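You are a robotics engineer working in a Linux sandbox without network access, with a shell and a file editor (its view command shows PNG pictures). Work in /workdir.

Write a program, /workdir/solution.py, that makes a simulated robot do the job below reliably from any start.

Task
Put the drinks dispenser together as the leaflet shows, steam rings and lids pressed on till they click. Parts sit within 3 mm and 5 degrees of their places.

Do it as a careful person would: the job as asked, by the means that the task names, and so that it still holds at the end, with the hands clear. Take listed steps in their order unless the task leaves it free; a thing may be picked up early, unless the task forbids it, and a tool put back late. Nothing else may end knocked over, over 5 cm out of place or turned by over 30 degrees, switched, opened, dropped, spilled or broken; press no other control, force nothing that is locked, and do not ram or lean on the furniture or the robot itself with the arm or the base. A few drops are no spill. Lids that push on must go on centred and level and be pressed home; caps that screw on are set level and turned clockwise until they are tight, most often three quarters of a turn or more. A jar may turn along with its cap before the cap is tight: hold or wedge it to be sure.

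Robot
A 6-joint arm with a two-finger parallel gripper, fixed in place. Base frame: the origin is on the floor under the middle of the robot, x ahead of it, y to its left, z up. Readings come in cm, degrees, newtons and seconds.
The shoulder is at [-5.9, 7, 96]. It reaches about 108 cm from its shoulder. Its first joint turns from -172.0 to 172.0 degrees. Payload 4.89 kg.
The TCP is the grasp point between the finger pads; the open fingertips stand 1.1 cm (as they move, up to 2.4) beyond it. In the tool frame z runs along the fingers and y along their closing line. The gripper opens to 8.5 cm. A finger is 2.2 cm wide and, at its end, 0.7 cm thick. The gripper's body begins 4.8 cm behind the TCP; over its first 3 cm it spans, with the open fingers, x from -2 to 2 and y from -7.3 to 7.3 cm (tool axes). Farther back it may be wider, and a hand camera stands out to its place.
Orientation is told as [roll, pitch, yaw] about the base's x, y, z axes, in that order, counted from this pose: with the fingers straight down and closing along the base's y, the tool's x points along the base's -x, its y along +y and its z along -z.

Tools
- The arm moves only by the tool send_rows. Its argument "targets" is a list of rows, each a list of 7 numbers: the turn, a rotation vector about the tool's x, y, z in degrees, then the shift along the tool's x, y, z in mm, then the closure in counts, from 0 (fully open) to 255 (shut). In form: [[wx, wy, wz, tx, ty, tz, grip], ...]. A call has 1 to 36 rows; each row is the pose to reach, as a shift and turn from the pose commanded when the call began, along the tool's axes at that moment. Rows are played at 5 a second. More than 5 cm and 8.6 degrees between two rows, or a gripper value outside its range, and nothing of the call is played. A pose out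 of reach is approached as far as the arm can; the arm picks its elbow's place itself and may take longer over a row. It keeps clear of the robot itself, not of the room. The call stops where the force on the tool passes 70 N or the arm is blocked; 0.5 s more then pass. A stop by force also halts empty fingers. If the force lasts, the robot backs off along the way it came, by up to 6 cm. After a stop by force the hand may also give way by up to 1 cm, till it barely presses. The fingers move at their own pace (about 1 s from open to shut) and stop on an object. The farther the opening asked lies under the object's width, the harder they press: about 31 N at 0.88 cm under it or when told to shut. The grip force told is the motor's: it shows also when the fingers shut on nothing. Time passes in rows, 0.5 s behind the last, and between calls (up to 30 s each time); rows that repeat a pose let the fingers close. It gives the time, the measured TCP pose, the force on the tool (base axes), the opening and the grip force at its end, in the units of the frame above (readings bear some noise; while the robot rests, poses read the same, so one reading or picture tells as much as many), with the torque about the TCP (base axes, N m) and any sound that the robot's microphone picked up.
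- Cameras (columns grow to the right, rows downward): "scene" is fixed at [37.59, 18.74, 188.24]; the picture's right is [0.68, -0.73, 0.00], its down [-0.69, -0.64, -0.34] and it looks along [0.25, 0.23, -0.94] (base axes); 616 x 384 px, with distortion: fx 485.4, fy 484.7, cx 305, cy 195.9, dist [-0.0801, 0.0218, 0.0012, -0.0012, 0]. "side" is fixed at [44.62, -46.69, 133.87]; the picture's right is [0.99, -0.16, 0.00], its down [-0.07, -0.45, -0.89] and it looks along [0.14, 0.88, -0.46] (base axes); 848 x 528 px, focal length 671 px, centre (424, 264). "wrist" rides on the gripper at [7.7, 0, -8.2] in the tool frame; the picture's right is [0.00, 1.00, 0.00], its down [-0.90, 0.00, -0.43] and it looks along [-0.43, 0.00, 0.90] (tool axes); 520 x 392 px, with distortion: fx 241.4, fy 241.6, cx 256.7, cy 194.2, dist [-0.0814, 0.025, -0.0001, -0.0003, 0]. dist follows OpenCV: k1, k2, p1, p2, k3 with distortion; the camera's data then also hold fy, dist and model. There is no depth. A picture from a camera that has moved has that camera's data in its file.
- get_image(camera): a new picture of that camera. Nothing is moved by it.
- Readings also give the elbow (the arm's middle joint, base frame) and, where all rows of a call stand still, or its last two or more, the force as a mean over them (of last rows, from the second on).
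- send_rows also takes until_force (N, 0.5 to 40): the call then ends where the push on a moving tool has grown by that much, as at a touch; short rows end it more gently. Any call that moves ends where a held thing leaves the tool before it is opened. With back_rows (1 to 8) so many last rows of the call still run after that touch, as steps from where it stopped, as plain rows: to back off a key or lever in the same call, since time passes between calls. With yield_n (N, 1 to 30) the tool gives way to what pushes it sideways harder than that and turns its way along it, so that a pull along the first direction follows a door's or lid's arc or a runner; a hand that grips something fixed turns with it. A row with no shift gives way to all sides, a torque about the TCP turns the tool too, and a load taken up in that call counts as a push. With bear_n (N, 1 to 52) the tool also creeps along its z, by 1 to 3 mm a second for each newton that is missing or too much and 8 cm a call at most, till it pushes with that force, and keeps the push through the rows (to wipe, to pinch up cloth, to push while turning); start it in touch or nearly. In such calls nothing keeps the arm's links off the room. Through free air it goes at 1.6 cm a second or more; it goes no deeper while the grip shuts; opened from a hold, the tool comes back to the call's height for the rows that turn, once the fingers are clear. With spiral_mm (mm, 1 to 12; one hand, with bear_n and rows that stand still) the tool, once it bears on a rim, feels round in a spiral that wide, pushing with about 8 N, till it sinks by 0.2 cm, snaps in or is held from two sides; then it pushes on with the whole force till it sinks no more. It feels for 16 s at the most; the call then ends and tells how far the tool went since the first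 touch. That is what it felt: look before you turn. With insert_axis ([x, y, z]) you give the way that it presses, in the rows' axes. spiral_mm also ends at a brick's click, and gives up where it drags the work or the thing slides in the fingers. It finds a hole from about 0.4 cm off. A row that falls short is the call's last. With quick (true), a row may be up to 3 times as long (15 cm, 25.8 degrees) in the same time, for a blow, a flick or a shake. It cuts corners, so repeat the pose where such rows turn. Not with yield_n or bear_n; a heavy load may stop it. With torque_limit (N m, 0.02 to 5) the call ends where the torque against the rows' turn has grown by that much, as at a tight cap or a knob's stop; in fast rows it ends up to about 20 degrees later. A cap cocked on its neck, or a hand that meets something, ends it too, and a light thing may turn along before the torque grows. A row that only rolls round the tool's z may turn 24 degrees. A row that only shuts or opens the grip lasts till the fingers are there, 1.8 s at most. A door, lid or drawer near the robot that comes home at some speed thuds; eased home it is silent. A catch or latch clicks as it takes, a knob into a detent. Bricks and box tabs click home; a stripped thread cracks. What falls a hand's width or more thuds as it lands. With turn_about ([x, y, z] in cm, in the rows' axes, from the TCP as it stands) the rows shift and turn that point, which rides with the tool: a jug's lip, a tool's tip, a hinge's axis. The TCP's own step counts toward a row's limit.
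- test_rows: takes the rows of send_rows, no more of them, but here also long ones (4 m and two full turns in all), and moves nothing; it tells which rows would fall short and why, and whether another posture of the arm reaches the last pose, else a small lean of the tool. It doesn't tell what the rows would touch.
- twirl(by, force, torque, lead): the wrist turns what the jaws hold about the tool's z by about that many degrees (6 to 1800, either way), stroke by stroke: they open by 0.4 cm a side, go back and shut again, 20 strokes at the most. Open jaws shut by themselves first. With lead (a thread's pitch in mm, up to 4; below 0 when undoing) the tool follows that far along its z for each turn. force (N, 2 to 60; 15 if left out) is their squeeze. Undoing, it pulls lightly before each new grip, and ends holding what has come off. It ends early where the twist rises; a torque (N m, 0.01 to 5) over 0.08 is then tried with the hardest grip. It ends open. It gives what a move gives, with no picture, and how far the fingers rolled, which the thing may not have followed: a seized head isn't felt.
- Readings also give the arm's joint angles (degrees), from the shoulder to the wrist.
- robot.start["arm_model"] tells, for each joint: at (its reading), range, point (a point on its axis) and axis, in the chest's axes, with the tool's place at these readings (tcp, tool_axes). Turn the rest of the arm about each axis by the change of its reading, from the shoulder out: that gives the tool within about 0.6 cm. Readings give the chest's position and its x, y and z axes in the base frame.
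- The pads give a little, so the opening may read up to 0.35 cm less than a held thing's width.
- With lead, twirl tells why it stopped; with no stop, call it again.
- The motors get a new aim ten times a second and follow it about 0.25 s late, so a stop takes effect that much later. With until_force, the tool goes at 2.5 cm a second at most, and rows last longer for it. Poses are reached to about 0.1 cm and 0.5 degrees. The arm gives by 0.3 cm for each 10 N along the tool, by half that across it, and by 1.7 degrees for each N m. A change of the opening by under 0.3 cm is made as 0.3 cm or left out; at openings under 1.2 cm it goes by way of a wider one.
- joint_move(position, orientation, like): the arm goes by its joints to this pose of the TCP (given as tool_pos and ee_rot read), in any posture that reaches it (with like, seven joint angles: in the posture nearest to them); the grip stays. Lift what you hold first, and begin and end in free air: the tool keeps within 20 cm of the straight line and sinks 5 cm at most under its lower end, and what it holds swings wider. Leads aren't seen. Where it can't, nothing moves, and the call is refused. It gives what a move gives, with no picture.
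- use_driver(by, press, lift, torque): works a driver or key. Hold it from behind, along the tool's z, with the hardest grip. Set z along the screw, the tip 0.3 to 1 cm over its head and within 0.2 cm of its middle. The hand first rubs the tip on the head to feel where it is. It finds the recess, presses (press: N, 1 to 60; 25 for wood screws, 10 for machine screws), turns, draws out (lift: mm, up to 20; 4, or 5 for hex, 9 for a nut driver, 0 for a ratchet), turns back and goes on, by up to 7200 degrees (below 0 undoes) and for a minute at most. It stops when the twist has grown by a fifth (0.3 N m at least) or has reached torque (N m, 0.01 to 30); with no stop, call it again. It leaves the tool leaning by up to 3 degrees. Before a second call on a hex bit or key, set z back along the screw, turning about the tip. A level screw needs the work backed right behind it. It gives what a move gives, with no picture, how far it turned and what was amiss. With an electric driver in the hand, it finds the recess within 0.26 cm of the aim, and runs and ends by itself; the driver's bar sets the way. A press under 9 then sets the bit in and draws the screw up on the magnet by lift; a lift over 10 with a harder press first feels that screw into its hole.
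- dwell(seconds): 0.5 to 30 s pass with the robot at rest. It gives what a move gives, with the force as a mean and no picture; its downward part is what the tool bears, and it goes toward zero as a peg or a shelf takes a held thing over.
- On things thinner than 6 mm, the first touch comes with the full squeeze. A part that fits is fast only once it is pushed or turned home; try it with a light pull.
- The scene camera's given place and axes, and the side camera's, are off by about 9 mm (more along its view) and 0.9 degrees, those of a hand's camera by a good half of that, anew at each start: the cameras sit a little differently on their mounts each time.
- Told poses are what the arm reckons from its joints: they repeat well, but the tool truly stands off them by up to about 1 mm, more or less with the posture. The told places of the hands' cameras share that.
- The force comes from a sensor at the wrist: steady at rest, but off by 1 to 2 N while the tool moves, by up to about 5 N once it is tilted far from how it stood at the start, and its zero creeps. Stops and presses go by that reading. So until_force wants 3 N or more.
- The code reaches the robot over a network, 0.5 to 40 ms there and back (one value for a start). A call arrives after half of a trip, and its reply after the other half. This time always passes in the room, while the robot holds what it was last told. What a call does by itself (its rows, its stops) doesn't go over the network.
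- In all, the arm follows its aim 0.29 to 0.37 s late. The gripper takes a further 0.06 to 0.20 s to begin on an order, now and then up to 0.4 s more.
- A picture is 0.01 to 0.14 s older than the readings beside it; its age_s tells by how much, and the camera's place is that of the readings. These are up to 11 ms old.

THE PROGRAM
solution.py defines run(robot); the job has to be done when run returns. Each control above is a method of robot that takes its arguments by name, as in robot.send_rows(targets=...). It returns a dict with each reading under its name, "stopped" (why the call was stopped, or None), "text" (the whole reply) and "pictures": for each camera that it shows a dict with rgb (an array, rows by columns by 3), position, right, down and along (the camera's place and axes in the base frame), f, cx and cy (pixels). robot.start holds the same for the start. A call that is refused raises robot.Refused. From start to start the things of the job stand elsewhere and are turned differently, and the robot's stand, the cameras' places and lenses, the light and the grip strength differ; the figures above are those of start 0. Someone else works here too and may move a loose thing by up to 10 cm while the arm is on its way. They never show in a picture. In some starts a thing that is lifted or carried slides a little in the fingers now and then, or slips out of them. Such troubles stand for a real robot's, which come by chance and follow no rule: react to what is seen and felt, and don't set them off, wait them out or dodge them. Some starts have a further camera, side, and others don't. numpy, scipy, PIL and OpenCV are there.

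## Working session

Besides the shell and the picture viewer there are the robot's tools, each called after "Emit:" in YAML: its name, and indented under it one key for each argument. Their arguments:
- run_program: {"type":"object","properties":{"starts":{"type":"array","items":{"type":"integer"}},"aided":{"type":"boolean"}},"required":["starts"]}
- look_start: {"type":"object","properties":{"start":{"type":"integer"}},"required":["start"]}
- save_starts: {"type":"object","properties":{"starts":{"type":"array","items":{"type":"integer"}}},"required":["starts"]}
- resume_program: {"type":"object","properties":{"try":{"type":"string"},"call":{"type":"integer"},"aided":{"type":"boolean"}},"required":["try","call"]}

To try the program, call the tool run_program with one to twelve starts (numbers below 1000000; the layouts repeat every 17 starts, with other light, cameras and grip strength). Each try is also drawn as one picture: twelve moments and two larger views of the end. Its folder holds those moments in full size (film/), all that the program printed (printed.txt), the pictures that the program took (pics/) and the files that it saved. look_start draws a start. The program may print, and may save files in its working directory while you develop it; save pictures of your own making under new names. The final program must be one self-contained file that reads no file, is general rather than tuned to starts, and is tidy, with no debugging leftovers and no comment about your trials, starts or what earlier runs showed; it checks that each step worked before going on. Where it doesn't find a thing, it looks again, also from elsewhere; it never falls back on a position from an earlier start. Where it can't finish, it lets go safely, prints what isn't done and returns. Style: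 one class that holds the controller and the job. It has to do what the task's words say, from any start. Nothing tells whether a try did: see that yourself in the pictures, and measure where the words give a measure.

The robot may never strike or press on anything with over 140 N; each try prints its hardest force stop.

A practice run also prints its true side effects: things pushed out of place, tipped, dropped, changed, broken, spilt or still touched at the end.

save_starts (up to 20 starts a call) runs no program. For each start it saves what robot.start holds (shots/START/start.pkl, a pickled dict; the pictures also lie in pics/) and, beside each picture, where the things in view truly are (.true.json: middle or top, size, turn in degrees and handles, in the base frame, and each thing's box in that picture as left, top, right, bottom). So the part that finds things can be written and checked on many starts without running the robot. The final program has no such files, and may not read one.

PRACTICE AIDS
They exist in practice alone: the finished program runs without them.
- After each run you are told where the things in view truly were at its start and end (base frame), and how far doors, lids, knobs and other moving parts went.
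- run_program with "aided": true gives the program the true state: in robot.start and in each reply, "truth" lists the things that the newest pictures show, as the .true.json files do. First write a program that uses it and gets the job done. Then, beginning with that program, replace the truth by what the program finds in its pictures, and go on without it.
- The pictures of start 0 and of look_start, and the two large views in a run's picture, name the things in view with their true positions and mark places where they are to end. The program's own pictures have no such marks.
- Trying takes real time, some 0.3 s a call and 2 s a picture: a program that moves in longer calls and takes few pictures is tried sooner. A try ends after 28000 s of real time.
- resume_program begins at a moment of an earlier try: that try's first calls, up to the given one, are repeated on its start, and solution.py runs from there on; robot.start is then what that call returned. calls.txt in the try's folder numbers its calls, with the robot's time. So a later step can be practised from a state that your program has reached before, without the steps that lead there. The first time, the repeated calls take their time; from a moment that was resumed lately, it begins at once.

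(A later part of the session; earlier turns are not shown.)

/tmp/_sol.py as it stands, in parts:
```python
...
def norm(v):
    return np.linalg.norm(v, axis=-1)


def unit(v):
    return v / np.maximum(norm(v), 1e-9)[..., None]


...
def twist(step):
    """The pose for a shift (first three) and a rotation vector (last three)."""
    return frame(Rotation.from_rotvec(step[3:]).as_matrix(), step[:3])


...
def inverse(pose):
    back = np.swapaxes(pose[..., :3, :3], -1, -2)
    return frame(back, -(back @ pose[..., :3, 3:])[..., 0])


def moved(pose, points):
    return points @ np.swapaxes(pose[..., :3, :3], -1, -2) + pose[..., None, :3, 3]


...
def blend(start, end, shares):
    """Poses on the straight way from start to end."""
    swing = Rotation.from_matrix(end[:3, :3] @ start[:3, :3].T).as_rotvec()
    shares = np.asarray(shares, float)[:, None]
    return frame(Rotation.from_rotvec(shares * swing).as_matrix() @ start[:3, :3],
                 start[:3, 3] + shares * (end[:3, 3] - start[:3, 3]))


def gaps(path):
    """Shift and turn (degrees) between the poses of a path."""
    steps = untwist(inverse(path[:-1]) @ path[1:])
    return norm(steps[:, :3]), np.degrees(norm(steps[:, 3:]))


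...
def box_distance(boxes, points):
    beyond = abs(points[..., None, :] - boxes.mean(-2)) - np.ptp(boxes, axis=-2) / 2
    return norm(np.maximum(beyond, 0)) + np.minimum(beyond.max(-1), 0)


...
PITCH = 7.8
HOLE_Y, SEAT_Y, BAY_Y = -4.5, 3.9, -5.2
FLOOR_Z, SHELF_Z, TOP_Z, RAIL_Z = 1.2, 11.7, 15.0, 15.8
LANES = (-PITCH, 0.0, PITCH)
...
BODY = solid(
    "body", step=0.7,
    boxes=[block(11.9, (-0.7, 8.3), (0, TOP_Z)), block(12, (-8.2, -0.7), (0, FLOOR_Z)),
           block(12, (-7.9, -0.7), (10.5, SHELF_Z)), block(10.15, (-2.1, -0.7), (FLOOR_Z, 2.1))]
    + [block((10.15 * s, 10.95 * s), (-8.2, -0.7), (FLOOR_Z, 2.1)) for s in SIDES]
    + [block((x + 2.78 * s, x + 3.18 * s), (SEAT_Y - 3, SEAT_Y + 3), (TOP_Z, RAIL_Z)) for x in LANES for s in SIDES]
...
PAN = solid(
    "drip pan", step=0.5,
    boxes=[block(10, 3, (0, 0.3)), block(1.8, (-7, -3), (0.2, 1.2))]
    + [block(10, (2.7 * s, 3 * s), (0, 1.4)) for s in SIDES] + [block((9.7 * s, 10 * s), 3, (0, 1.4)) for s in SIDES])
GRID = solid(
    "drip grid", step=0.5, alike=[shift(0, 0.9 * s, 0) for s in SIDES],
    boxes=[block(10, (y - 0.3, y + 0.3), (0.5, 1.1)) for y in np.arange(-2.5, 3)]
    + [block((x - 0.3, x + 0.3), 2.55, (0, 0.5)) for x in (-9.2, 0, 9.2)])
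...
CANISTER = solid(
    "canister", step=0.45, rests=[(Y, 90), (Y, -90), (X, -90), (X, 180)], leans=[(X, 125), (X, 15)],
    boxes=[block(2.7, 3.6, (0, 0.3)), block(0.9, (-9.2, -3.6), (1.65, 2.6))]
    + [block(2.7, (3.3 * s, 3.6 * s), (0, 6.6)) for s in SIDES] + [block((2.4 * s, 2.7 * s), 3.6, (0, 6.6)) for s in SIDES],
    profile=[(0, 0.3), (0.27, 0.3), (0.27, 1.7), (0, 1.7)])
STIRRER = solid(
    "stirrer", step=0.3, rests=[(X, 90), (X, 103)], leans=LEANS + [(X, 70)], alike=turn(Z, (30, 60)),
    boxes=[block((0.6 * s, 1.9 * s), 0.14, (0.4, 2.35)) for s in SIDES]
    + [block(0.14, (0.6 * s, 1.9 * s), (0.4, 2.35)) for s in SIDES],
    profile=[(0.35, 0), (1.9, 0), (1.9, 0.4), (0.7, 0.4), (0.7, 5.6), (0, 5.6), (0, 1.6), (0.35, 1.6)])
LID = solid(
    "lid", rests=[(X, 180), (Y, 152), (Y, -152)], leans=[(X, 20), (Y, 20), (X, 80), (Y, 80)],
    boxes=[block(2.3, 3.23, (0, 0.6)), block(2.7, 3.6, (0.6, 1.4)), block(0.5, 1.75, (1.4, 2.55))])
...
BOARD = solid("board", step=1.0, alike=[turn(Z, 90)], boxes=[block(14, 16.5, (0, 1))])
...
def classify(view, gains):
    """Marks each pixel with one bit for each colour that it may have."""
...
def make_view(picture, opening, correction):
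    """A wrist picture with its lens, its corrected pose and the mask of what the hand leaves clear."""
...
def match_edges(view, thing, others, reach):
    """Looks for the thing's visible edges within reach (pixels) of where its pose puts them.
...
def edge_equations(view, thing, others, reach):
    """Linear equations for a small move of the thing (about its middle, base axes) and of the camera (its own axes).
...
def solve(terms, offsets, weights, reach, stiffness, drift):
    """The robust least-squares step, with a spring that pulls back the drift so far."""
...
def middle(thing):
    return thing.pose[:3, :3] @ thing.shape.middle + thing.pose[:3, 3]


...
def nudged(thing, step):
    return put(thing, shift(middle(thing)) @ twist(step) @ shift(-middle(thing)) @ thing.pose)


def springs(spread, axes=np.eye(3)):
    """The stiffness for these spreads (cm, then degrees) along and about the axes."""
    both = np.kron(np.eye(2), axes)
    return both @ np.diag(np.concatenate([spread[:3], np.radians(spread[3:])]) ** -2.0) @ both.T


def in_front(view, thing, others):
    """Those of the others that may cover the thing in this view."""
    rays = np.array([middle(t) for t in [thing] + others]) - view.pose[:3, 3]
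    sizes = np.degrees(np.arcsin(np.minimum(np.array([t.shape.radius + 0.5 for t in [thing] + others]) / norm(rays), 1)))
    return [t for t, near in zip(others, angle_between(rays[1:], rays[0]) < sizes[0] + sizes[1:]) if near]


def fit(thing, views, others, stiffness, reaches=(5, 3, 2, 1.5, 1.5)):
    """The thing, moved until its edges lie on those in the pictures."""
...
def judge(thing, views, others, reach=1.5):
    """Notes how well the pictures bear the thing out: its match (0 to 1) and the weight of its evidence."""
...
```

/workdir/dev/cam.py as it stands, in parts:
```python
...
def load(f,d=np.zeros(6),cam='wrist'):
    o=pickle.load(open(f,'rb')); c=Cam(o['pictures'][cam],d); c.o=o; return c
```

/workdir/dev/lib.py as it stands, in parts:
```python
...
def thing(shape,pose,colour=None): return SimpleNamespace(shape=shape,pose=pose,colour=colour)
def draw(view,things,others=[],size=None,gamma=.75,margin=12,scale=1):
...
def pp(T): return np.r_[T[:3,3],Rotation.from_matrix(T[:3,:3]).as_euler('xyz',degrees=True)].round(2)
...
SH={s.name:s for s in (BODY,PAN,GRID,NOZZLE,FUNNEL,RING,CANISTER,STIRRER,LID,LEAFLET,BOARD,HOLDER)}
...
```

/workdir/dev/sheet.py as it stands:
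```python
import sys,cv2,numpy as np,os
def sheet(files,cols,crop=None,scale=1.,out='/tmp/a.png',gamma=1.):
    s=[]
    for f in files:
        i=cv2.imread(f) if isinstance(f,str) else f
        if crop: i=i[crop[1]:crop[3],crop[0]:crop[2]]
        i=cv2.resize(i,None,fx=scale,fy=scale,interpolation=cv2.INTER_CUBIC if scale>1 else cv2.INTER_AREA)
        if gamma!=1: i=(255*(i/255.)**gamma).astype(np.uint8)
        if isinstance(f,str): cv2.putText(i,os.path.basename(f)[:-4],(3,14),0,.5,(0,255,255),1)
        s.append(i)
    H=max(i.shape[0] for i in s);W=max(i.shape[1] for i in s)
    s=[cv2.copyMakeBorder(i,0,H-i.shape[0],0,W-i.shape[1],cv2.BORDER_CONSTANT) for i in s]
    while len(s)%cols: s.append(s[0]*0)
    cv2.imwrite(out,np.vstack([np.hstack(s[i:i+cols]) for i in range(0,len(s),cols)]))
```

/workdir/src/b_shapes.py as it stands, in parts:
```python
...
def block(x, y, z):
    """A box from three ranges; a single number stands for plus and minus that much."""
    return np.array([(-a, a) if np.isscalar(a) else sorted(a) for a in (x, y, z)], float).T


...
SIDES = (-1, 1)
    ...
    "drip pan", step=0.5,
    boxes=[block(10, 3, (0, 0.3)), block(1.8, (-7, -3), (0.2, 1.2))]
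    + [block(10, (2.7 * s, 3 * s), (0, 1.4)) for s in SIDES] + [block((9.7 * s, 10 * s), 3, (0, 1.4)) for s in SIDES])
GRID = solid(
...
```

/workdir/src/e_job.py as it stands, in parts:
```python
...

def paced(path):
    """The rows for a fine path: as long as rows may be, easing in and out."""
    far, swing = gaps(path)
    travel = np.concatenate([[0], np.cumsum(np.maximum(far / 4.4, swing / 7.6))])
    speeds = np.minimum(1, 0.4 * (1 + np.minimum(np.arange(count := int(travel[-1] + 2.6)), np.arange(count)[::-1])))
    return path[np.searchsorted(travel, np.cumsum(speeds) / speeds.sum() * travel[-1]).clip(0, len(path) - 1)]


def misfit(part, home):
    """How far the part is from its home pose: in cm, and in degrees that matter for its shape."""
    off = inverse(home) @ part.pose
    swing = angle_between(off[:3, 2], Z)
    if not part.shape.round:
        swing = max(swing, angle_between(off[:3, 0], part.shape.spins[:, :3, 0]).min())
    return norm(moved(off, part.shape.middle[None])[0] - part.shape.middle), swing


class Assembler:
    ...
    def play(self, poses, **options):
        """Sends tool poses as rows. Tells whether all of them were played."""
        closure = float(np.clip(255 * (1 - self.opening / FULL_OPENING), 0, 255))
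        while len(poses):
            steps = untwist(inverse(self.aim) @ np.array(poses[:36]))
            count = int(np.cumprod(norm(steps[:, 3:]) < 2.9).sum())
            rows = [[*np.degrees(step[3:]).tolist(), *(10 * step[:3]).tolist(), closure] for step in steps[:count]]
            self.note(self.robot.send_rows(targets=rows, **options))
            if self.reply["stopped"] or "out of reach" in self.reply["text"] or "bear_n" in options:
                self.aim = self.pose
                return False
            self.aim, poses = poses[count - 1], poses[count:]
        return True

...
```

```bash
cd /workdir; cat dev/trace.py dev/lib.py dev/collect2.py dev/cfg.json dev/build.py; ls runs
```

```text
# ---- development tracing
import json, os, pickle, time, traceback
np.set_printoptions(precision=2, suppress=True, linewidth=200)
CFG = json.load(open('/workdir/dev/cfg.json'))
_S = SimpleNamespace(calls=0, pics=0, job=None, truth=[], n=0, t0=time.time(), notes=[])
_SH = {s.name: s for s in (BODY, PAN, GRID, NOZZLE, FUNNEL, RING, CANISTER, STIRRER, LID, LEAFLET, BOARD, HOLDER)}
def log(*a):
    with open('log.txt', 'a') as f: print(f"{_S.job.reply['t']:6.1f} c{_S.calls}", *a, file=f)
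def pp(T): return np.r_[T[:3, 3], Rotation.from_matrix(T[:3, :3]).as_euler('xyz', degrees=True)].round(2)
def nm(t): return t.shape.name.split()[-1]
def err(t):
    c = [np.array(x['centre']) - middle(t) for x in _S.truth if nm(t) in x['name']]
    c = min(c, key=norm, default=None)
    return '' if c is None or norm(c) > 2.5 else f'true{c}'
def show(tag, views, things):
    os.makedirs('dbg', exist_ok=True)
    for view in views[:2]:
        _S.n += 1; im = cv2.resize(np.uint8(255 * (view.rgb[:, :, ::-1] / 255) ** .75), None, fx=2, fy=2, interpolation=cv2.INTER_CUBIC)
        for t, c in zip(things, [(255, 0, 255), (0, 255, 255), (0, 255, 0)]):
            e = outline(t.shape, moved(inverse(t.pose), view.pose[None, :3, 3])[0]); P = moved(t.pose, e[:, 0]); u = project(view, P)
            k = pick(view.clear, u) & ~hidden(view, P, [t] + [o for o in _S.job.covers() if o.shape is not t.shape or norm(middle(o) - middle(t)) > 2])
            for p in 2 * u[k] + .5: cv2.circle(im, tuple((p * 16).astype(int).tolist()), 14, c, -1, cv2.LINE_AA, 4)
        cv2.imwrite(f'dbg/{_S.n:03}_{tag}.jpg', im)
    return f'#{_S.n}'
def keep(tag, views, things, **more):
    if CFG.get('keep'):
        with open('views.pkl', 'ab') as f: pickle.dump(dict(tag=tag, n=_S.n, views=[v.source for v in views], correction=_S.job.correction, gains=_S.job.gains, things=[(t.shape.name, t.colour, t.pose) for t in things], room=[(t.shape.name, t.colour, t.pose) for t in _S.job.things], truth=_S.truth, **more), f)
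class Spy:
    def __init__(s, robot): s.r, s.start, s.Refused = robot, robot.start, robot.Refused
    def get_image(s, **k):
        _S.calls += 1; r = s.r.get_image(**k); _S.truth = r.get('truth', []); _S.truth = _S.truth.get('things', []) if isinstance(_S.truth, dict) else _S.truth; return r
    def send_rows(s, **k):
        _S.calls += 1
        try: r = s.r.send_rows(**k)
        except s.Refused as e: log('REFUSED', e); raise
        extra = [l for l in r['text'].split('\n') if l.split(':')[0] not in ('t', 'tool_pos', 'ee_rot', 'ft_force', 'moment', 'gripper_width', 'gripper_force', 'joint angles', 'elbow', 'chest position', 'chest axes', 'truth') and l.strip()]
        if extra and (r['stopped'] or any(w in ' '.join(extra) for w in ('sound', 'reach', 'click', 'thud')) or 'bear_n' in k or CFG.get('verbose')): log('   >', {a: b for a, b in k.items() if a in ('until_force', 'bear_n')}, ' | '.join(extra)[:330], np.array(r['ft_force']))
        return r
def wrap(name):
    def deco(f):
        old = getattr(Assembler, name); setattr(Assembler, name, lambda self, *a, **k: f(self, partial(old, self), *a, **k))
    return deco
_make_view = make_view
def make_view(p, w, c):
    v = _make_view(p, w, c); v.source = (p, w); return v
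@wrap('refit')
def _(j, old, t, views):
    r = old(t, views); log(' refit', nm(t), len(views), f'm{r.match:.2f}', 'flat' if r.flat else f'tilt{tilt(r):.0f}', middle(r) - middle(t), err(r), show('refit_' + nm(t), views, [r]) if len(views) == 1 or r.match < .55 else ''); keep('refit', views, [r]); return r
@wrap('refit_body')
def _(j, old, views):
    a = j.room.body.pose; r = old(views); log(' body', r, pp(inverse(a) @ j.room.body.pose)[[0, 1, 2, 5]], f'm{judge(put(j.room.body, j.room.body.pose), views, j.covers(j.room.body)).match:.2f}'); return r
@wrap('sight_hold')
def _(j, old):
    t = j.held; a = t.in_hand; v = old(); m = put(t, t.in_hand); m0 = put(t, a)
    log(' hold', nm(t), f'm{judge(put(t, t.pose), v, []).match:.2f} w{j.width}', middle(m) - middle(m0), np.degrees(untwist(t.in_hand @ inverse(a))[3:]), err(t), show('hold_' + nm(t), v, [t, j.room.body])); keep('hold', v, [t, j.room.body], tool=j.pose, before=a); return v
@wrap('feel')
def _(j, old, *p, **k):
    r = old(*p, **k)
    if r > .15: log(f' feel short {r:.2f}', p[-1][:3, 3] - j.pose[:3, 3])
    return r
@wrap('lead_in')
def _(j, old, step, way):
    r = old(step, way); log(' lead_in', r, 'tool-way', (j.pose[:3, 3] - way[-1][:3, 3]) @ j.room.body.pose[:3, :3]); return r
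@wrap('seat_offset')
def _(j, old, *a):
    r = old(*a); log(' seat', pp(r)[[0, 1, 5]]); return r
@wrap('grasp')
def _(j, old, t, m):
    T = t.pose @ m.grip; log('grasp', nm(t), t.colour, f"final={getattr(m, 'final', 0)} cost{getattr(m, 'cost', 0):.1f} w{m.width} lean{angle_between(T[:3, 2], -Z):.0f} phi{angle_between(m.grip[:3, 2], -Z):.0f} st{stretch(posture(T, j.room.shoulder)):.0f}"); old(t, m); log(' width', j.width)
@wrap('is_home')
def _(j, old, t, step):
    r = old(t, step); log(' home?', r, pp(inverse(j.room.body.pose @ step.home) @ t.pose)); return r
def pack(j, steps):
    T = j.things; f = lambda t: dict(shape=t.shape.name, colour=t.colour, pose=t.pose, flat=getattr(t, 'flat', False), match=getattr(t, 'match', 0), step=next((i for i, s in enumerate(steps) if s is getattr(t, 'step', None)), None), seated=any(t is s for s in j.seated))
    return dict(fixed=[f(t) for t in j.room.fixed], loose=[f(t) for t in j.room.loose], table=j.room.table, correction=j.correction, gains=j.gains, flavours=j.flavours, opening=j.opening, calls=_S.calls, shoulder=j.room.shoulder, scene={k: v for k, v in j.robot.start['pictures']['scene'].items() if k != 'rgb'})
_steps = leaflet_steps
def leaflet_steps(f):
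    _S.steps = _steps(f); j = _S.job
    for t in j.things:
        if isinstance(getattr(t, 'step', None), int): t.step = _S.steps[t.step]
    return _S.steps[len(j.seated):CFG.get('stop', 20)] if j.seated else _S.steps
@wrap('take_stock')
def _(j, old):
    if CFG.get('resume'):
        d = pickle.load(open(CFG['resume'], 'rb')); g = lambda x: SimpleNamespace(**{**x, 'shape': _SH[x['shape']]})
        j.room.fixed, j.room.loose, j.room.table = [g(x) for x in d['fixed']], [g(x) for x in d['loose']], d['table']; j.room.body = j.room.fixed[0]
        j.seated = [t for t in j.room.fixed if t.seated]; j.correction, j.gains, j.flavours, j.opening, _S.calls = d['correction'], d['gains'], d['flavours'], d['opening'], d['calls']; return True
    r = old(); log('stock', r, pp(j.correction), *[f'{nm(t)}:{getattr(t, "match", 0):.2f}' + (f't{tilt(t):.0f}' if tilt(t) > 3 else '') for t in j.things]); return r
@wrap('bring_body_in_reach')
def _(j, old, steps):
    if j.seated: return True
    r = old(steps); log('body in reach', r); return r
@wrap('work_on')
def _(j, old, step):
    i = next(i for i, s in enumerate(_S.steps) if s is step)
    if i >= CFG.get('stop', 20): return True
    if not os.path.exists(f'state{i}.pkl'): pickle.dump(pack(j, _S.steps), open(f'state{i}.pkl', 'wb'))
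    log(f'== step {i} {step.shape.name} real{time.time() - _S.t0:.0f}'); _S.tries = getattr(_S, 'tries', 0) + 1
    try: r = old(step)
    except RuntimeError as e:
        log('!!', e); _S.notes.append(f'{i}:{e}')
        if len(_S.notes) > CFG.get('errors', 99): raise KeyboardInterrupt
        raise
    return r
_run = run
def run(robot):
    spy = Spy(robot)
    if CFG.get('resume'):
        d = pickle.load(open(CFG['resume'], 'rb')); spy.start = dict(robot.start); spy.start['arm_model'] = dict(point=[d['shoulder'] - robot.start['chest position']]); spy.start['pictures'] = dict(scene=d['scene'])
    init = Assembler.__init__
    def start(self, r): _S.job = self; init(self, r)
    Assembler.__init__ = start
    try: _run(spy)
    except KeyboardInterrupt: print('ABORT')
    except Exception: print(traceback.format_exc()[-900:])
    print(f"t{_S.job.reply['t']:.0f} real{time.time() - _S.t0:.0f}", '; '.join(_S.notes)[:500])
import build,pickle,glob,json,time,sys
open('/tmp/_sol.py','w').write(build.source())
exec(compile(build.source(),'/tmp/_sol.py','exec'))
from sheet import sheet
np.set_printoptions(precision=2,suppress=True,linewidth=170)
def data(n): return pickle.load(open(glob.glob(f'/workdir/runs/01[01]_start{n}/data.pkl')[0],'rb'))
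def truth(n): return json.load(open(f'/workdir/shots/{n}/pics/000_scene.true.json'))['things']
def thing(shape,pose,colour=None): return SimpleNamespace(shape=shape,pose=pose,colour=colour)
def draw(view,things,others=[],size=None,gamma=.75,margin=12,scale=1):
    pts=[]
    for t in things:
        e=outline(t.shape,moved(inverse(t.pose),view.pose[None,:3,3])[0]); P=moved(t.pose,e[:,0]); u=project(view,P)
        k=pick(view.clear,u)&~hidden(view,P,things+others); pts.append(u[k])
    u=np.concatenate(pts+[np.zeros((0,2))]); im=view.rgb[:,:,::-1].astype(np.uint8).copy()
    if size and len(u):
        lo,hi=u.min(0),u.max(0); ce=(lo+hi)/2; s=size/((hi-lo).max()+margin); A=np.array([[s,0,size/2-s*ce[0]],[0,s,size/2-s*ce[1]]]); wh=(size,size)
    elif size: return np.zeros((size,size,3),np.uint8)
    else: A=np.array([[scale,0,0],[0,scale,0.]]); wh=(int(520*scale),int(392*scale))
    im=cv2.warpAffine(im,A,wh,flags=cv2.INTER_CUBIC); im=(255*(im/255.)**gamma).astype(np.uint8)
    for p in u@A[:,:2].T+A[:,2]: cv2.circle(im,tuple((p*16).astype(int).tolist()),13,(255,0,255),-1,cv2.LINE_AA,4)
    return im
def pp(T): return np.r_[T[:3,3],Rotation.from_matrix(T[:3,:3]).as_euler('xyz',degrees=True)].round(2)
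PAL=dict(table=(150,220,220),board=(60,120,150),grey=(90,90,90),white=(255,255,255),blue=(255,80,0),brown=(140,0,140),red=(0,0,255),orange=(0,150,255),green=(0,200,0))
def classimg(v):
    im=np.full(v.rgb.shape,(200,200,0),np.uint8)
    for k,c in PAL.items(): im[v.colours&(1<<list(COLOURS).index(k))>0]=c
    im[~v.clear]=0; return im
SH={s.name:s for s in (BODY,PAN,GRID,NOZZLE,FUNNEL,RING,CANISTER,STIRRER,LID,LEAFLET,BOARD,HOLDER)}
def kept(run):
    out=[]; f=open(glob.glob(f'/workdir/runs/{run}*/views.pkl')[0],'rb')
    while True:
        try: d=pickle.load(f)
        except EOFError: return out
        d=SimpleNamespace(**d); d.things=[thing(SH[a],p,c) for a,c,p in d.things]; d.room=[thing(SH[a],p,c) for a,c,p in d.room]; out.append(d)
def vw(d):
    V=[make_view(p,w,d.correction) for p,w in d.views]
    for v in V: classify(v,d.gains)
    return V
def oth(d,t): return [o for o in d.room if o.shape is not BOARD and (o.shape is not t.shape or norm(middle(o)-middle(t))>2)]
import pickle
def run(robot):
    j=Assembler(robot); j.take_stock(); out=[]; b=j.room.body
    for shape in (PAN,GRID,NOZZLE,FUNNEL,RING,CANISTER,STIRRER,LID):
        c=[t for t in j.room.loose if t.shape is shape and tilt(t)<3 and t.colour!='brown']; t=min(c,key=lambda t:abs(norm(middle(t)[:2]-(6,0))-68)-(5 if norm(middle(t)-middle(b))>22 else 0))
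        out.append((shape.name,t.colour,t.pose,j.pictures_of(middle(t),15.5+.4*shape.radius,6)))
    P=[]
    for at,away,n in (((-6,-4,11),17,4),((6,-4,11),17,4),((-6,4,15),17,4),((6,4,15),17,4)): P+=j.pictures_of(moved(b.pose,np.array([at],float))[0],away,n)
    for x,az,el in product((-9,0,9),(-125,-90,-55),(32,)):
        level=bearing(heading(b.pose)+az); up=np.radians(el); ahead=-np.cos(up-.2)*level-np.sin(up-.2)*Z; right=np.cross(level,Z)
        T=frame(np.array([right,np.cross(ahead,right),ahead]).T,moved(b.pose,np.array([[x,-4,2.]]))[0]+25*(np.cos(up)*level+np.sin(up)*Z))@inverse(CAMERA_MOUNT)@np.eye(4)
        for T in (T,T@CAMERA_MOUNT@turn(Z,180)@inverse(CAMERA_MOUNT)):
            if reachable(posture(T,j.room.shoulder)) and clearance(j.room,T[None],8.5,j.things)[0]>1.5: P+=j.pictures_from([T]); break
    out.append(('body','grey',b.pose,P))
    pickle.dump(dict(sets=out,correction=j.correction,gains=j.gains,room=[(t.shape.name,t.colour,t.pose) for t in j.things]),open('close.pkl','wb')); print([len(o[3]) for o in out])
{"stop":3,"errors":2,"keep":1,"verbose":0}
import glob,sys
def source(): return ''.join(open(f).read() for f in sorted(glob.glob('/workdir/src/*.py')))
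if __name__=='__main__':
    extra=''.join(open(f).read() for f in sys.argv[1:])
    open('/workdir/solution.py','w').write(source()+extra)
002_start4
003_start0
004_start0
005_start0
007_start0
008_start0
009_start0
010_start0
010_start1
010_start2
010_start3
010_start4
010_start5
011_start10
011_start11
011_start12
011_start13
011_start14
011_start15
011_start16
011_start6
011_start7
011_start8
011_start9
012_start14
013_start16
013_start7
```

```bash
cd /workdir; python - <<'E'
import re
p='src/e_job.py'; s=open(p).read()
old=s[s.index("def paced(path):"):s.index("def misfit")]
new='''def paced(path):
    """The rows for a fine path: as long as rows may be, easing in and out."""
    far, swing = gaps(path)
    travel = np.concatenate([[0], np.cumsum(np.maximum(far / 4.6, swing / 7.8))])
    ramp = np.arange(1, int(travel[-1] + 3.6))
    speeds = np.minimum(1, 0.4 * np.minimum(ramp, ramp[::-1]))
    stops = np.interp(np.cumsum(speeds) / speeds.sum() * travel[-1], travel, np.arange(len(path)))
    return [blend(path[i], path[i + 1], [stop - i])[0] for stop in stops for i in [min(int(stop), len(path) - 2)]]


'''
s=s.replace(old,new)
s=s.replace("count = int(np.cumprod(norm(steps[:, 3:]) < 2.9).sum())","count = 1 + int(np.cumprod(np.degrees(norm(np.diff(steps[:, 3:], axis=0))) < 8.5).sum())")
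open(p,'w').write(s)
E
cat > dev/dims.py <<'E'
from lib import *
D=pickle.load(open('/workdir/runs/013_start16/close.pkl','rb'))
room=[thing(SH[a],p,c) for a,c,p in D['room']]
corr=D['correction']
sets=[]
for name,col,pose,pics in D['sets']:
    V=[make_view(p,w,corr) for p,w in pics]
    for v in V: classify(v,D['gains'])
    t=thing(SH[name],pose,col); o=[x for x in room if x.shape is not BOARD and (x.shape is not t.shape or norm(middle(x)-middle(t))>2)]
    sets.append([t,V,o])
def keys(t,view,o,reach):
    pts,normals,off,w=match_edges(view,t,in_front(view,t,o),reach)
    rows=edge_equations(view,t,in_front(view,t,o),reach)
    L=moved(inverse(t.pose),pts); pull=rows[:,:3]@t.pose[:3,:3]; sh=t.shape; out=[]
    for p,g in zip(L,pull):
        k={}
        onbox=len(sh.boxes) and abs(box_distance(sh.boxes,p[None])).min()<0.03
        r=norm(p[:2])
        if sh is BODY and abs(p[2]-SHELF_Z)<.001 and min(abs(norm(p[:2]-(x,HOLE_Y))-.95) for x in LANES)<.002:
            k[('holey',HOLE_Y)]=g[1]; k[('z',round(p[2],2))]=g[2]; x=min(LANES,key=lambda x:abs(x-p[0])); k[('holex',PITCH)]=g[0]*np.sign(x); k[('holer',.95)]=g[:2]@unit(p[:2]-(x,HOLE_Y))
        elif sh is BODY and abs(p[2]-15.02)<.001:
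            k[('patchy',0)]=g[1]; k[('patchz',15.02)]=g[2]
        elif onbox:
            for a in range(3):
                if abs(sh.boxes[:,:,a]-p[a]).min()<1e-4:
                    sym=a==0 or (a==1 and sh in (GRID,STIRRER,LID)) or (a==1 and sh is CANISTER and abs(p[1])<3.7)
                    k[('xyz'[a],round(abs(p[a]) if sym else p[a],2))]=g[a]*(np.sign(p[a]) if sym else 1)
        elif len(sh.profile):
            if abs(sh.profile[:,0]-r).min()<1e-3: k[('r',round(r,2))]=g[:2]@unit(p[:2])
            if abs(sh.profile[:,1]-p[2]).min()<1e-4: k[('z',round(p[2],2))]=g[2]
        out.append(k)
    return rows,out
if __name__=='__main__':
    for s in sets:
        t,V,o=s; s[0]=fit(t,V,o,springs((1,1,1,.05,.05,10)),(10,8,6,4,3,2,1.5,1.5))
    for reach in (4,3,2,2):
        R=[];K=[];I=[]
        for i,(t,V,o) in enumerate(sets):
            if t.shape is PAN: continue
            for v in V:
                r=edge_equations(v,t,in_front(v,t,o),reach); A=np.zeros((len(r),6*len(sets)+6)); A[:,6*i:6*i+6]=r[:,:6]; A[:,-6:]=r[:,6:12]; R.append(np.c_[A,r[:,12:]])
        R=np.concatenate(R); S=np.diag(np.concatenate([np.diag(springs((1,1,1,.05,.05,10)))]*len(sets)+[np.diag(springs((1,)*6))]))
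        st=solve(R[:,:-2],R[:,-2],R[:,-1],reach,S,np.zeros(len(S))); corr=corr@twist(st[-6:])
        for i,s in enumerate(sets):
            s[0]=nudged(s[0],st[6*i:6*i+6])
            for v in s[1]: v.pose=v.told@corr
    print('corr',pp(D['correction']),pp(corr))
    for t,V,o in sets:
        print(t.shape.name,pp(t.pose),'m%.2f'%judge(t,V,o).match, len(V))
        if len(sys.argv)>1 and t.shape.name.split()[-1] not in sys.argv[1:]: continue
        reach=2.5
        RK=[keys(t,v,o,reach) for v in V]; rows=np.concatenate([r for r,_ in RK]); K=[k for _,ks in RK for k in ks]; names=sorted({n for k in K for n in k})
        A=np.array([[k.get(n,0) for n in names] for k in K]); T=np.c_[rows[:,:6],A]
        S=np.diag(np.r_[np.diag(springs((1,1,.001,.05,.05,10))),np.full(len(names),1/.15**2)])
        st=solve(T,rows[:,12],rows[:,13],reach,S,np.zeros(len(S)))
        wt=.3*rows[:,13]/(1+((T@st-rows[:,12])/(.3*reach))**2)/reach; sd=np.sqrt(np.diag(np.linalg.inv(T.T@(T*wt[:,None])+S)))
        print('   ',' '.join(f'{a}{b:g}→{b+d:.2f}({100*e:.0f})' for (a,b),d,e in zip(names,st[6:],sd[6:])))
    pickle.dump(([s[0].pose for s in sets],corr),open('/tmp/dims.pkl','wb'))
E
cd dev; time python dims.py; python - <<'E'
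import json
for x in json.load(open('/workdir/shots/16/pics/000_scene.true.json'))['things']: print(x['name'],x.get('centre'),x.get('size'))
E
```

```text
corr [ 0.25  0.37  0.66  0.21  0.22 -0.13] [ 0.38  0.39  0.64  0.19 -0.15  0.11]
drip pan [ 94.34  28.37  74.93  -0.01   0.01 -44.69] m0.35 6
    x1.8→1.75(2) x9.7→9.76(3) x10→9.96(2) y-7→-6.98(9) y-3→-2.94(7) y-2.7→-2.76(7) y2.7→2.66(7) y3→3.03(7) z0→0.10(4) z0.2→0.25(10) z1.2→1.25(5) z1.4→1.41(2)
drip grid [ 84.38  19.91  75.01  -0.01   0.02 134.95] m0.64 6
    x0.3→0.30(5) x8.9→9.00(6) x9.5→9.58(9) x10→10.00(2) y0.2→0.23(1) y0.8→0.77(1) y1.2→1.24(1) y1.8→1.77(1) y2.2→2.24(1) y2.55→2.58(11) y2.8→2.77(1) z0→0.03(10) z0.5→0.56(3) z1.1→1.08(1)
nozzle [96.03  8.51 73.99  0.   -0.    7.21] m0.55 6
    r0.4→0.40(2) r0.85→0.86(3) r1.4→1.40(1) z0→0.12(9) z2.2→2.25(6) z3.2→3.18(3)
funnel [73.2  21.46 75.01  0.   -0.01 15.48] m0.63 6
    r0.5→0.50(2) r1.5→1.50(3) r1.8→1.80(3) r2.3→2.30(2) r2.6→2.59(1) z0→0.02(8) z1→1.07(7) z1.3→1.30(4) z2.4→2.39(3) z3.4→3.39(2)
steam ring [74.75 10.27 74.91 -0.    0.    2.2 ] m0.58 6
    r1.3→1.31(2) r2.22→2.21(14) r2.6→2.60(1) z0→0.02(11) z0.6→0.66(7) z1.4→1.39(3)
canister [ 44.5   76.28  75.     0.01   0.02 -45.13] m0.43 6
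    r0.27→0.23(4) x0.9→0.88(2) x2.4→2.45(2) x2.7→2.65(1) y-9.2→-9.16(3) y3.3→3.36(2) y3.6→3.56(1) z0→0.05(8) z0.3→0.30(15) z1.65→1.73(9) z1.7→1.74(11) z2.6→2.65(5) z6.6→6.61(2)
stirrer [40.96 59.99 75.03  0.   -0.01 44.9 ] m0.61 6
    r0.7→0.70(1) r1.9→1.89(2) x0.14→0.13(2) x1.9→1.88(3) y0.14→0.13(2) y1.9→1.89(3) z-0→0.01(8) z0.4→0.39(4) z2.35→2.38(4) z5.6→5.56(4)
lid [ 34.29  54.66  74.98  -0.     0.01 113.23] m0.47 6
    x0.5→0.45(2) x2.3→2.25(9) x2.7→2.66(1) y1.75→1.75(3) y3.6→3.57(1) z0→0.03(13) z0.6→0.65(5) z1.4→1.37(2) z2.55→2.57(4)
body [ 65.69  42.98  74.03  -0.08   0.04 -45.02] m0.62 25
    holer0.95→0.97(1) holex7.8→7.80(1) holey-4.5→-4.50(4) patchy0→0.00(4) patchz15.02→15.03(1) x2.2→2.20(2) x2.78→2.77(1) x3.18→3.17(1) x4.62→4.62(1) x5.02→5.02(1) x5.6→5.59(2) x10→10.00(2) x10.15→10.18(3) x10.58→10.56(2) x10.95→10.97(2) x10.98→10.98(2) x11.9→11.92(1) x12→11.99(1) y-8.2→-8.22(4) y-7.9→-7.89(4) y-2.1→-2.06(6) y-0.7→-0.69(4) y-0.18→-0.19(4) y0.22→0.23(4) y0.9→0.89(4) y6.9→6.90(5) y7.58→7.57(4) y7.98→7.98(4) y8.3→8.24(4) z-0→-0.01(3) z1.2→1.17(2) z2.1→2.13(2) z10.5→10.51(2) z11.7→11.70(1) z15→15.01(1) z15.8→15.73(1)
drinks dispenser body [65.6, 43.0, 81.9] [24.0, 16.6, 15.8]
drip pan [92.5, 26.7, 75.7] [20.0, 10.0, 1.4]
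drip grid [84.3, 19.9, 75.5] [20.0, 5.6, 1.1]
red nozzle [81.3, 39.1, 75.2] [2.8, 2.8, 3.2]
mixing funnel [73.1, 21.5, 76.7] [5.2, 5.2, 3.4]
orange canister [55.2, 61.5, 78.3] [5.4, 12.8, 6.6]
powder stirrer [32.7, 67.0, 77.8] [3.8, 3.8, 5.7]
red nozzle [96.0, 8.6, 75.6] [2.8, 2.8, 3.2]
mixing funnel [79.5, 15.1, 76.7] [5.2, 5.2, 3.4]
cocoa canister [48.8, 67.9, 78.3] [5.4, 12.8, 6.6]
powder stirrer [40.9, 60.0, 77.8] [3.8, 3.8, 5.7]
red nozzle [103.4, 16.8, 75.6] [2.8, 2.8, 3.2]
mixing funnel [85.8, 8.8, 76.7] [5.2, 5.2, 3.4]
tea canister [42.4, 74.2, 78.3] [5.4, 12.8, 6.6]
powder stirrer [44.6, 47.0, 77.8] [3.8, 3.8, 5.7]
steam ring [68.3, 16.7, 75.7] [5.2, 5.2, 1.4]
real	0m6.658s
user	0m7.090s
sys	0m0.523s
```

```bash
cd /workdir/dev; cat sheet.py; cat > v2.py <<'E'
from dims import *
poses,corr=pickle.load(open('/tmp/dims.pkl','rb'))
i=int(sys.argv[1]); t,V,o=sets[i]; t.pose=poses[i]
for v in V: v.pose=v.told@corr
idx=eval(sys.argv[2]); sc=float(sys.argv[3]) if len(sys.argv)>3 else 1.5
ims=[draw(V[k],[t],o,scale=sc,gamma=.6) for k in idx]
n=2
rows=[np.hstack(ims[k:k+n]+[0*ims[0]]*(n-len(ims[k:k+n]))) for k in range(0,len(ims),n)]
cv2.imwrite('/tmp/a.png',np.vstack(rows))
E
python v2.py 0 [0,1,2,3]
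```

```text
import sys,cv2,numpy as np,os
def sheet(files,cols,crop=None,scale=1.,out='/tmp/a.png',gamma=1.):
    s=[]
    for f in files:
        i=cv2.imread(f) if isinstance(f,str) else f
        if crop: i=i[crop[1]:crop[3],crop[0]:crop[2]]
        i=cv2.resize(i,None,fx=scale,fy=scale,interpolation=cv2.INTER_CUBIC if scale>1 else cv2.INTER_AREA)
        if gamma!=1: i=(255*(i/255.)**gamma).astype(np.uint8)
        if isinstance(f,str): cv2.putText(i,os.path.basename(f)[:-4],(3,14),0,.5,(0,255,255),1)
        s.append(i)
    H=max(i.shape[0] for i in s);W=max(i.shape[1] for i in s)
    s=[cv2.copyMakeBorder(i,0,H-i.shape[0],0,W-i.shape[1],cv2.BORDER_CONSTANT) for i in s]
    while len(s)%cols: s.append(s[0]*0)
    cv2.imwrite(out,np.vstack([np.hstack(s[i:i+cols]) for i in range(0,len(s),cols)]))
```

View /tmp/a.png

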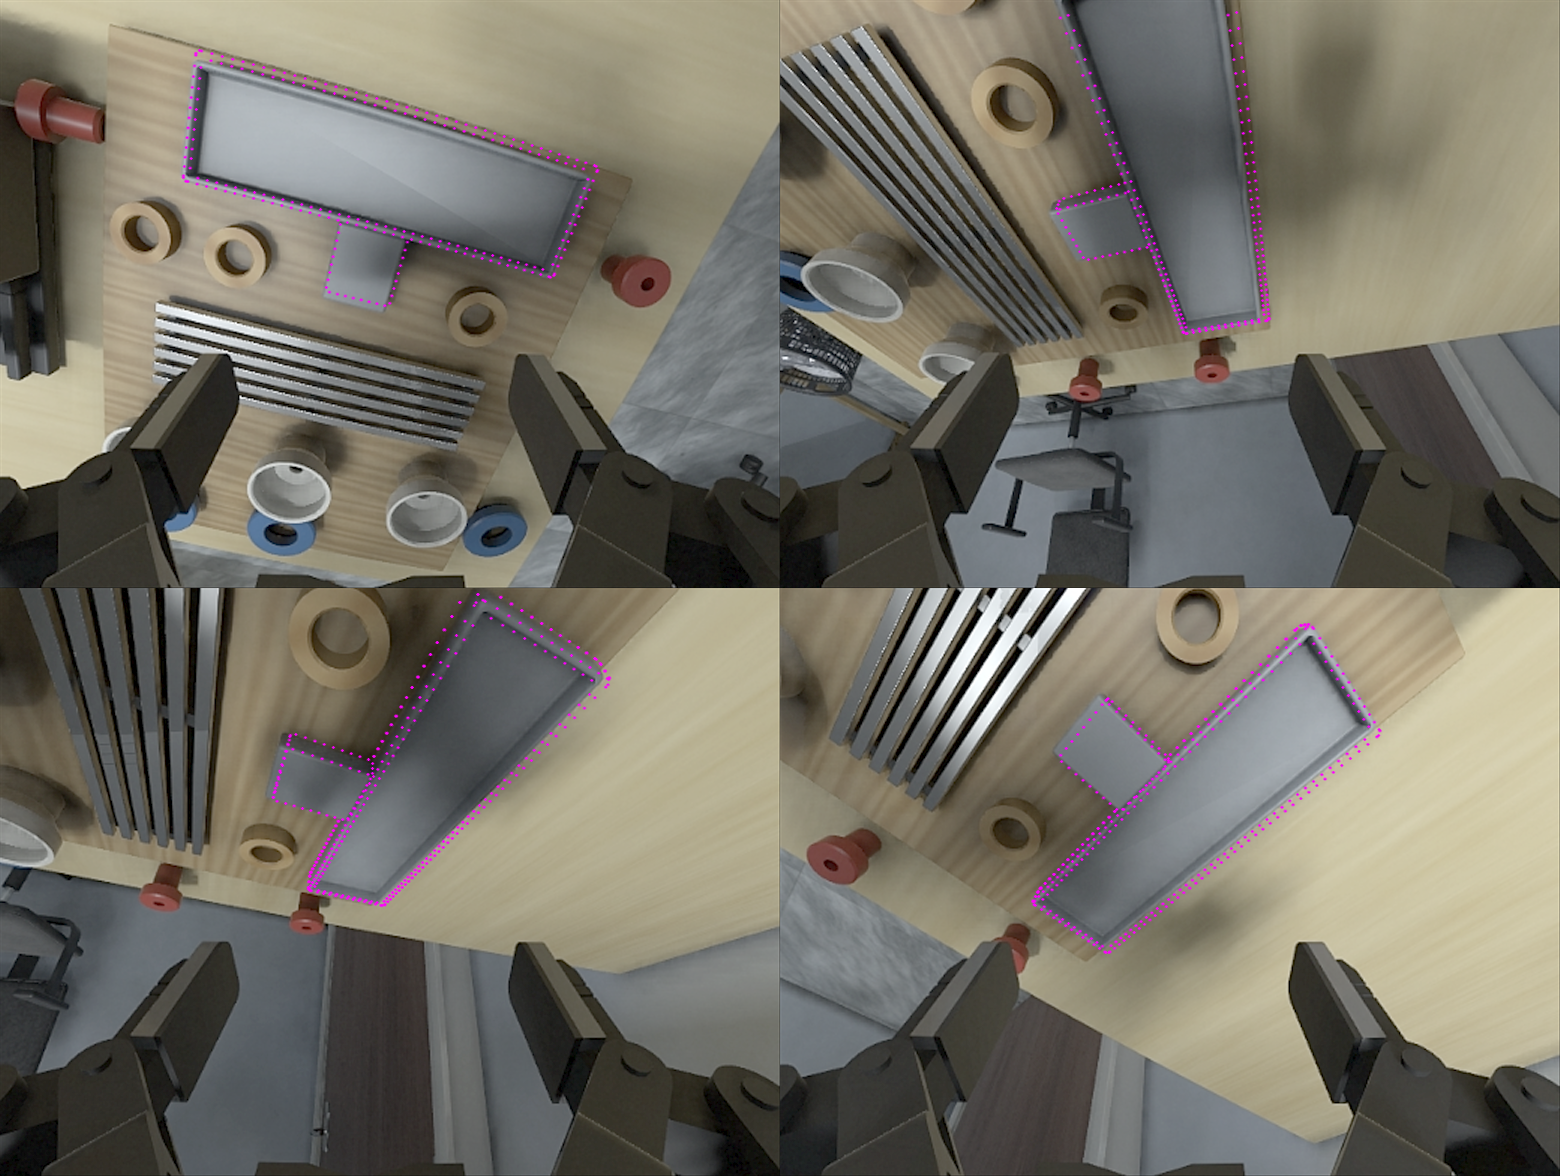

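```bash
cd /workdir; python - <<'E'
p='src/b_shapes.py'; s=open(p).read()
s=s.replace("""    boxes=[block(10, 3, (0, 0.3)), block(1.8, (-7, -3), (0.2, 1.2))]
    + [block(10, (2.7 * s, 3 * s), (0, 1.4)) for s in SIDES] + [block((9.7 * s, 10 * s), 3, (0, 1.4)) for s in SIDES])""",
"""    boxes=[block(10, 2.8, (0, 0.3)), block(1.8, (-7.2, -2.8), (0.2, 1.2))]
    + [block(10, (2.5 * s, 2.8 * s), (0, 1.4)) for s in SIDES] + [block((9.7 * s, 10 * s), 2.8, (0, 1.4)) for s in SIDES])""")
open(p,'w').write(s)
E
cd dev; sed -i 's/            if t.shape is PAN: continue/            pass/' dims.py; python dims.py pan; python v2.py 0 [0,2,4,5]
```

```text
corr [ 0.25  0.37  0.66  0.21  0.22 -0.13] [ 0.38  0.39  0.64  0.2  -0.15  0.11]
drip pan [ 94.18  28.24  74.99  -0.02   0.02 -45.09] m0.52 6
    x1.8→1.73(2) x9.7→9.75(3) x10→9.96(2) y-7.2→-7.16(7) y-2.8→-2.77(7) y-2.5→-2.58(7) y2.5→2.53(7) y2.8→2.77(7) z0→0.07(4) z0.2→0.23(8) z1.2→1.24(4) z1.4→1.41(2)
drip grid [ 84.38  19.91  75.01  -0.01   0.02 134.95] m0.64 6
nozzle [96.03  8.51 73.99  0.   -0.    7.19] m0.55 6
funnel [73.2  21.46 75.01  0.   -0.01 15.5 ] m0.63 6
steam ring [74.75 10.27 74.91 -0.    0.    2.21] m0.58 6
canister [ 44.5   76.28  75.     0.01   0.01 -45.13] m0.43 6
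stirrer [40.96 59.99 75.03  0.   -0.01 44.9 ] m0.61 6
lid [ 34.29  54.66  74.98  -0.     0.01 113.23] m0.47 6
body [ 65.69  42.98  74.03  -0.08   0.04 -45.02] m0.62 25
```

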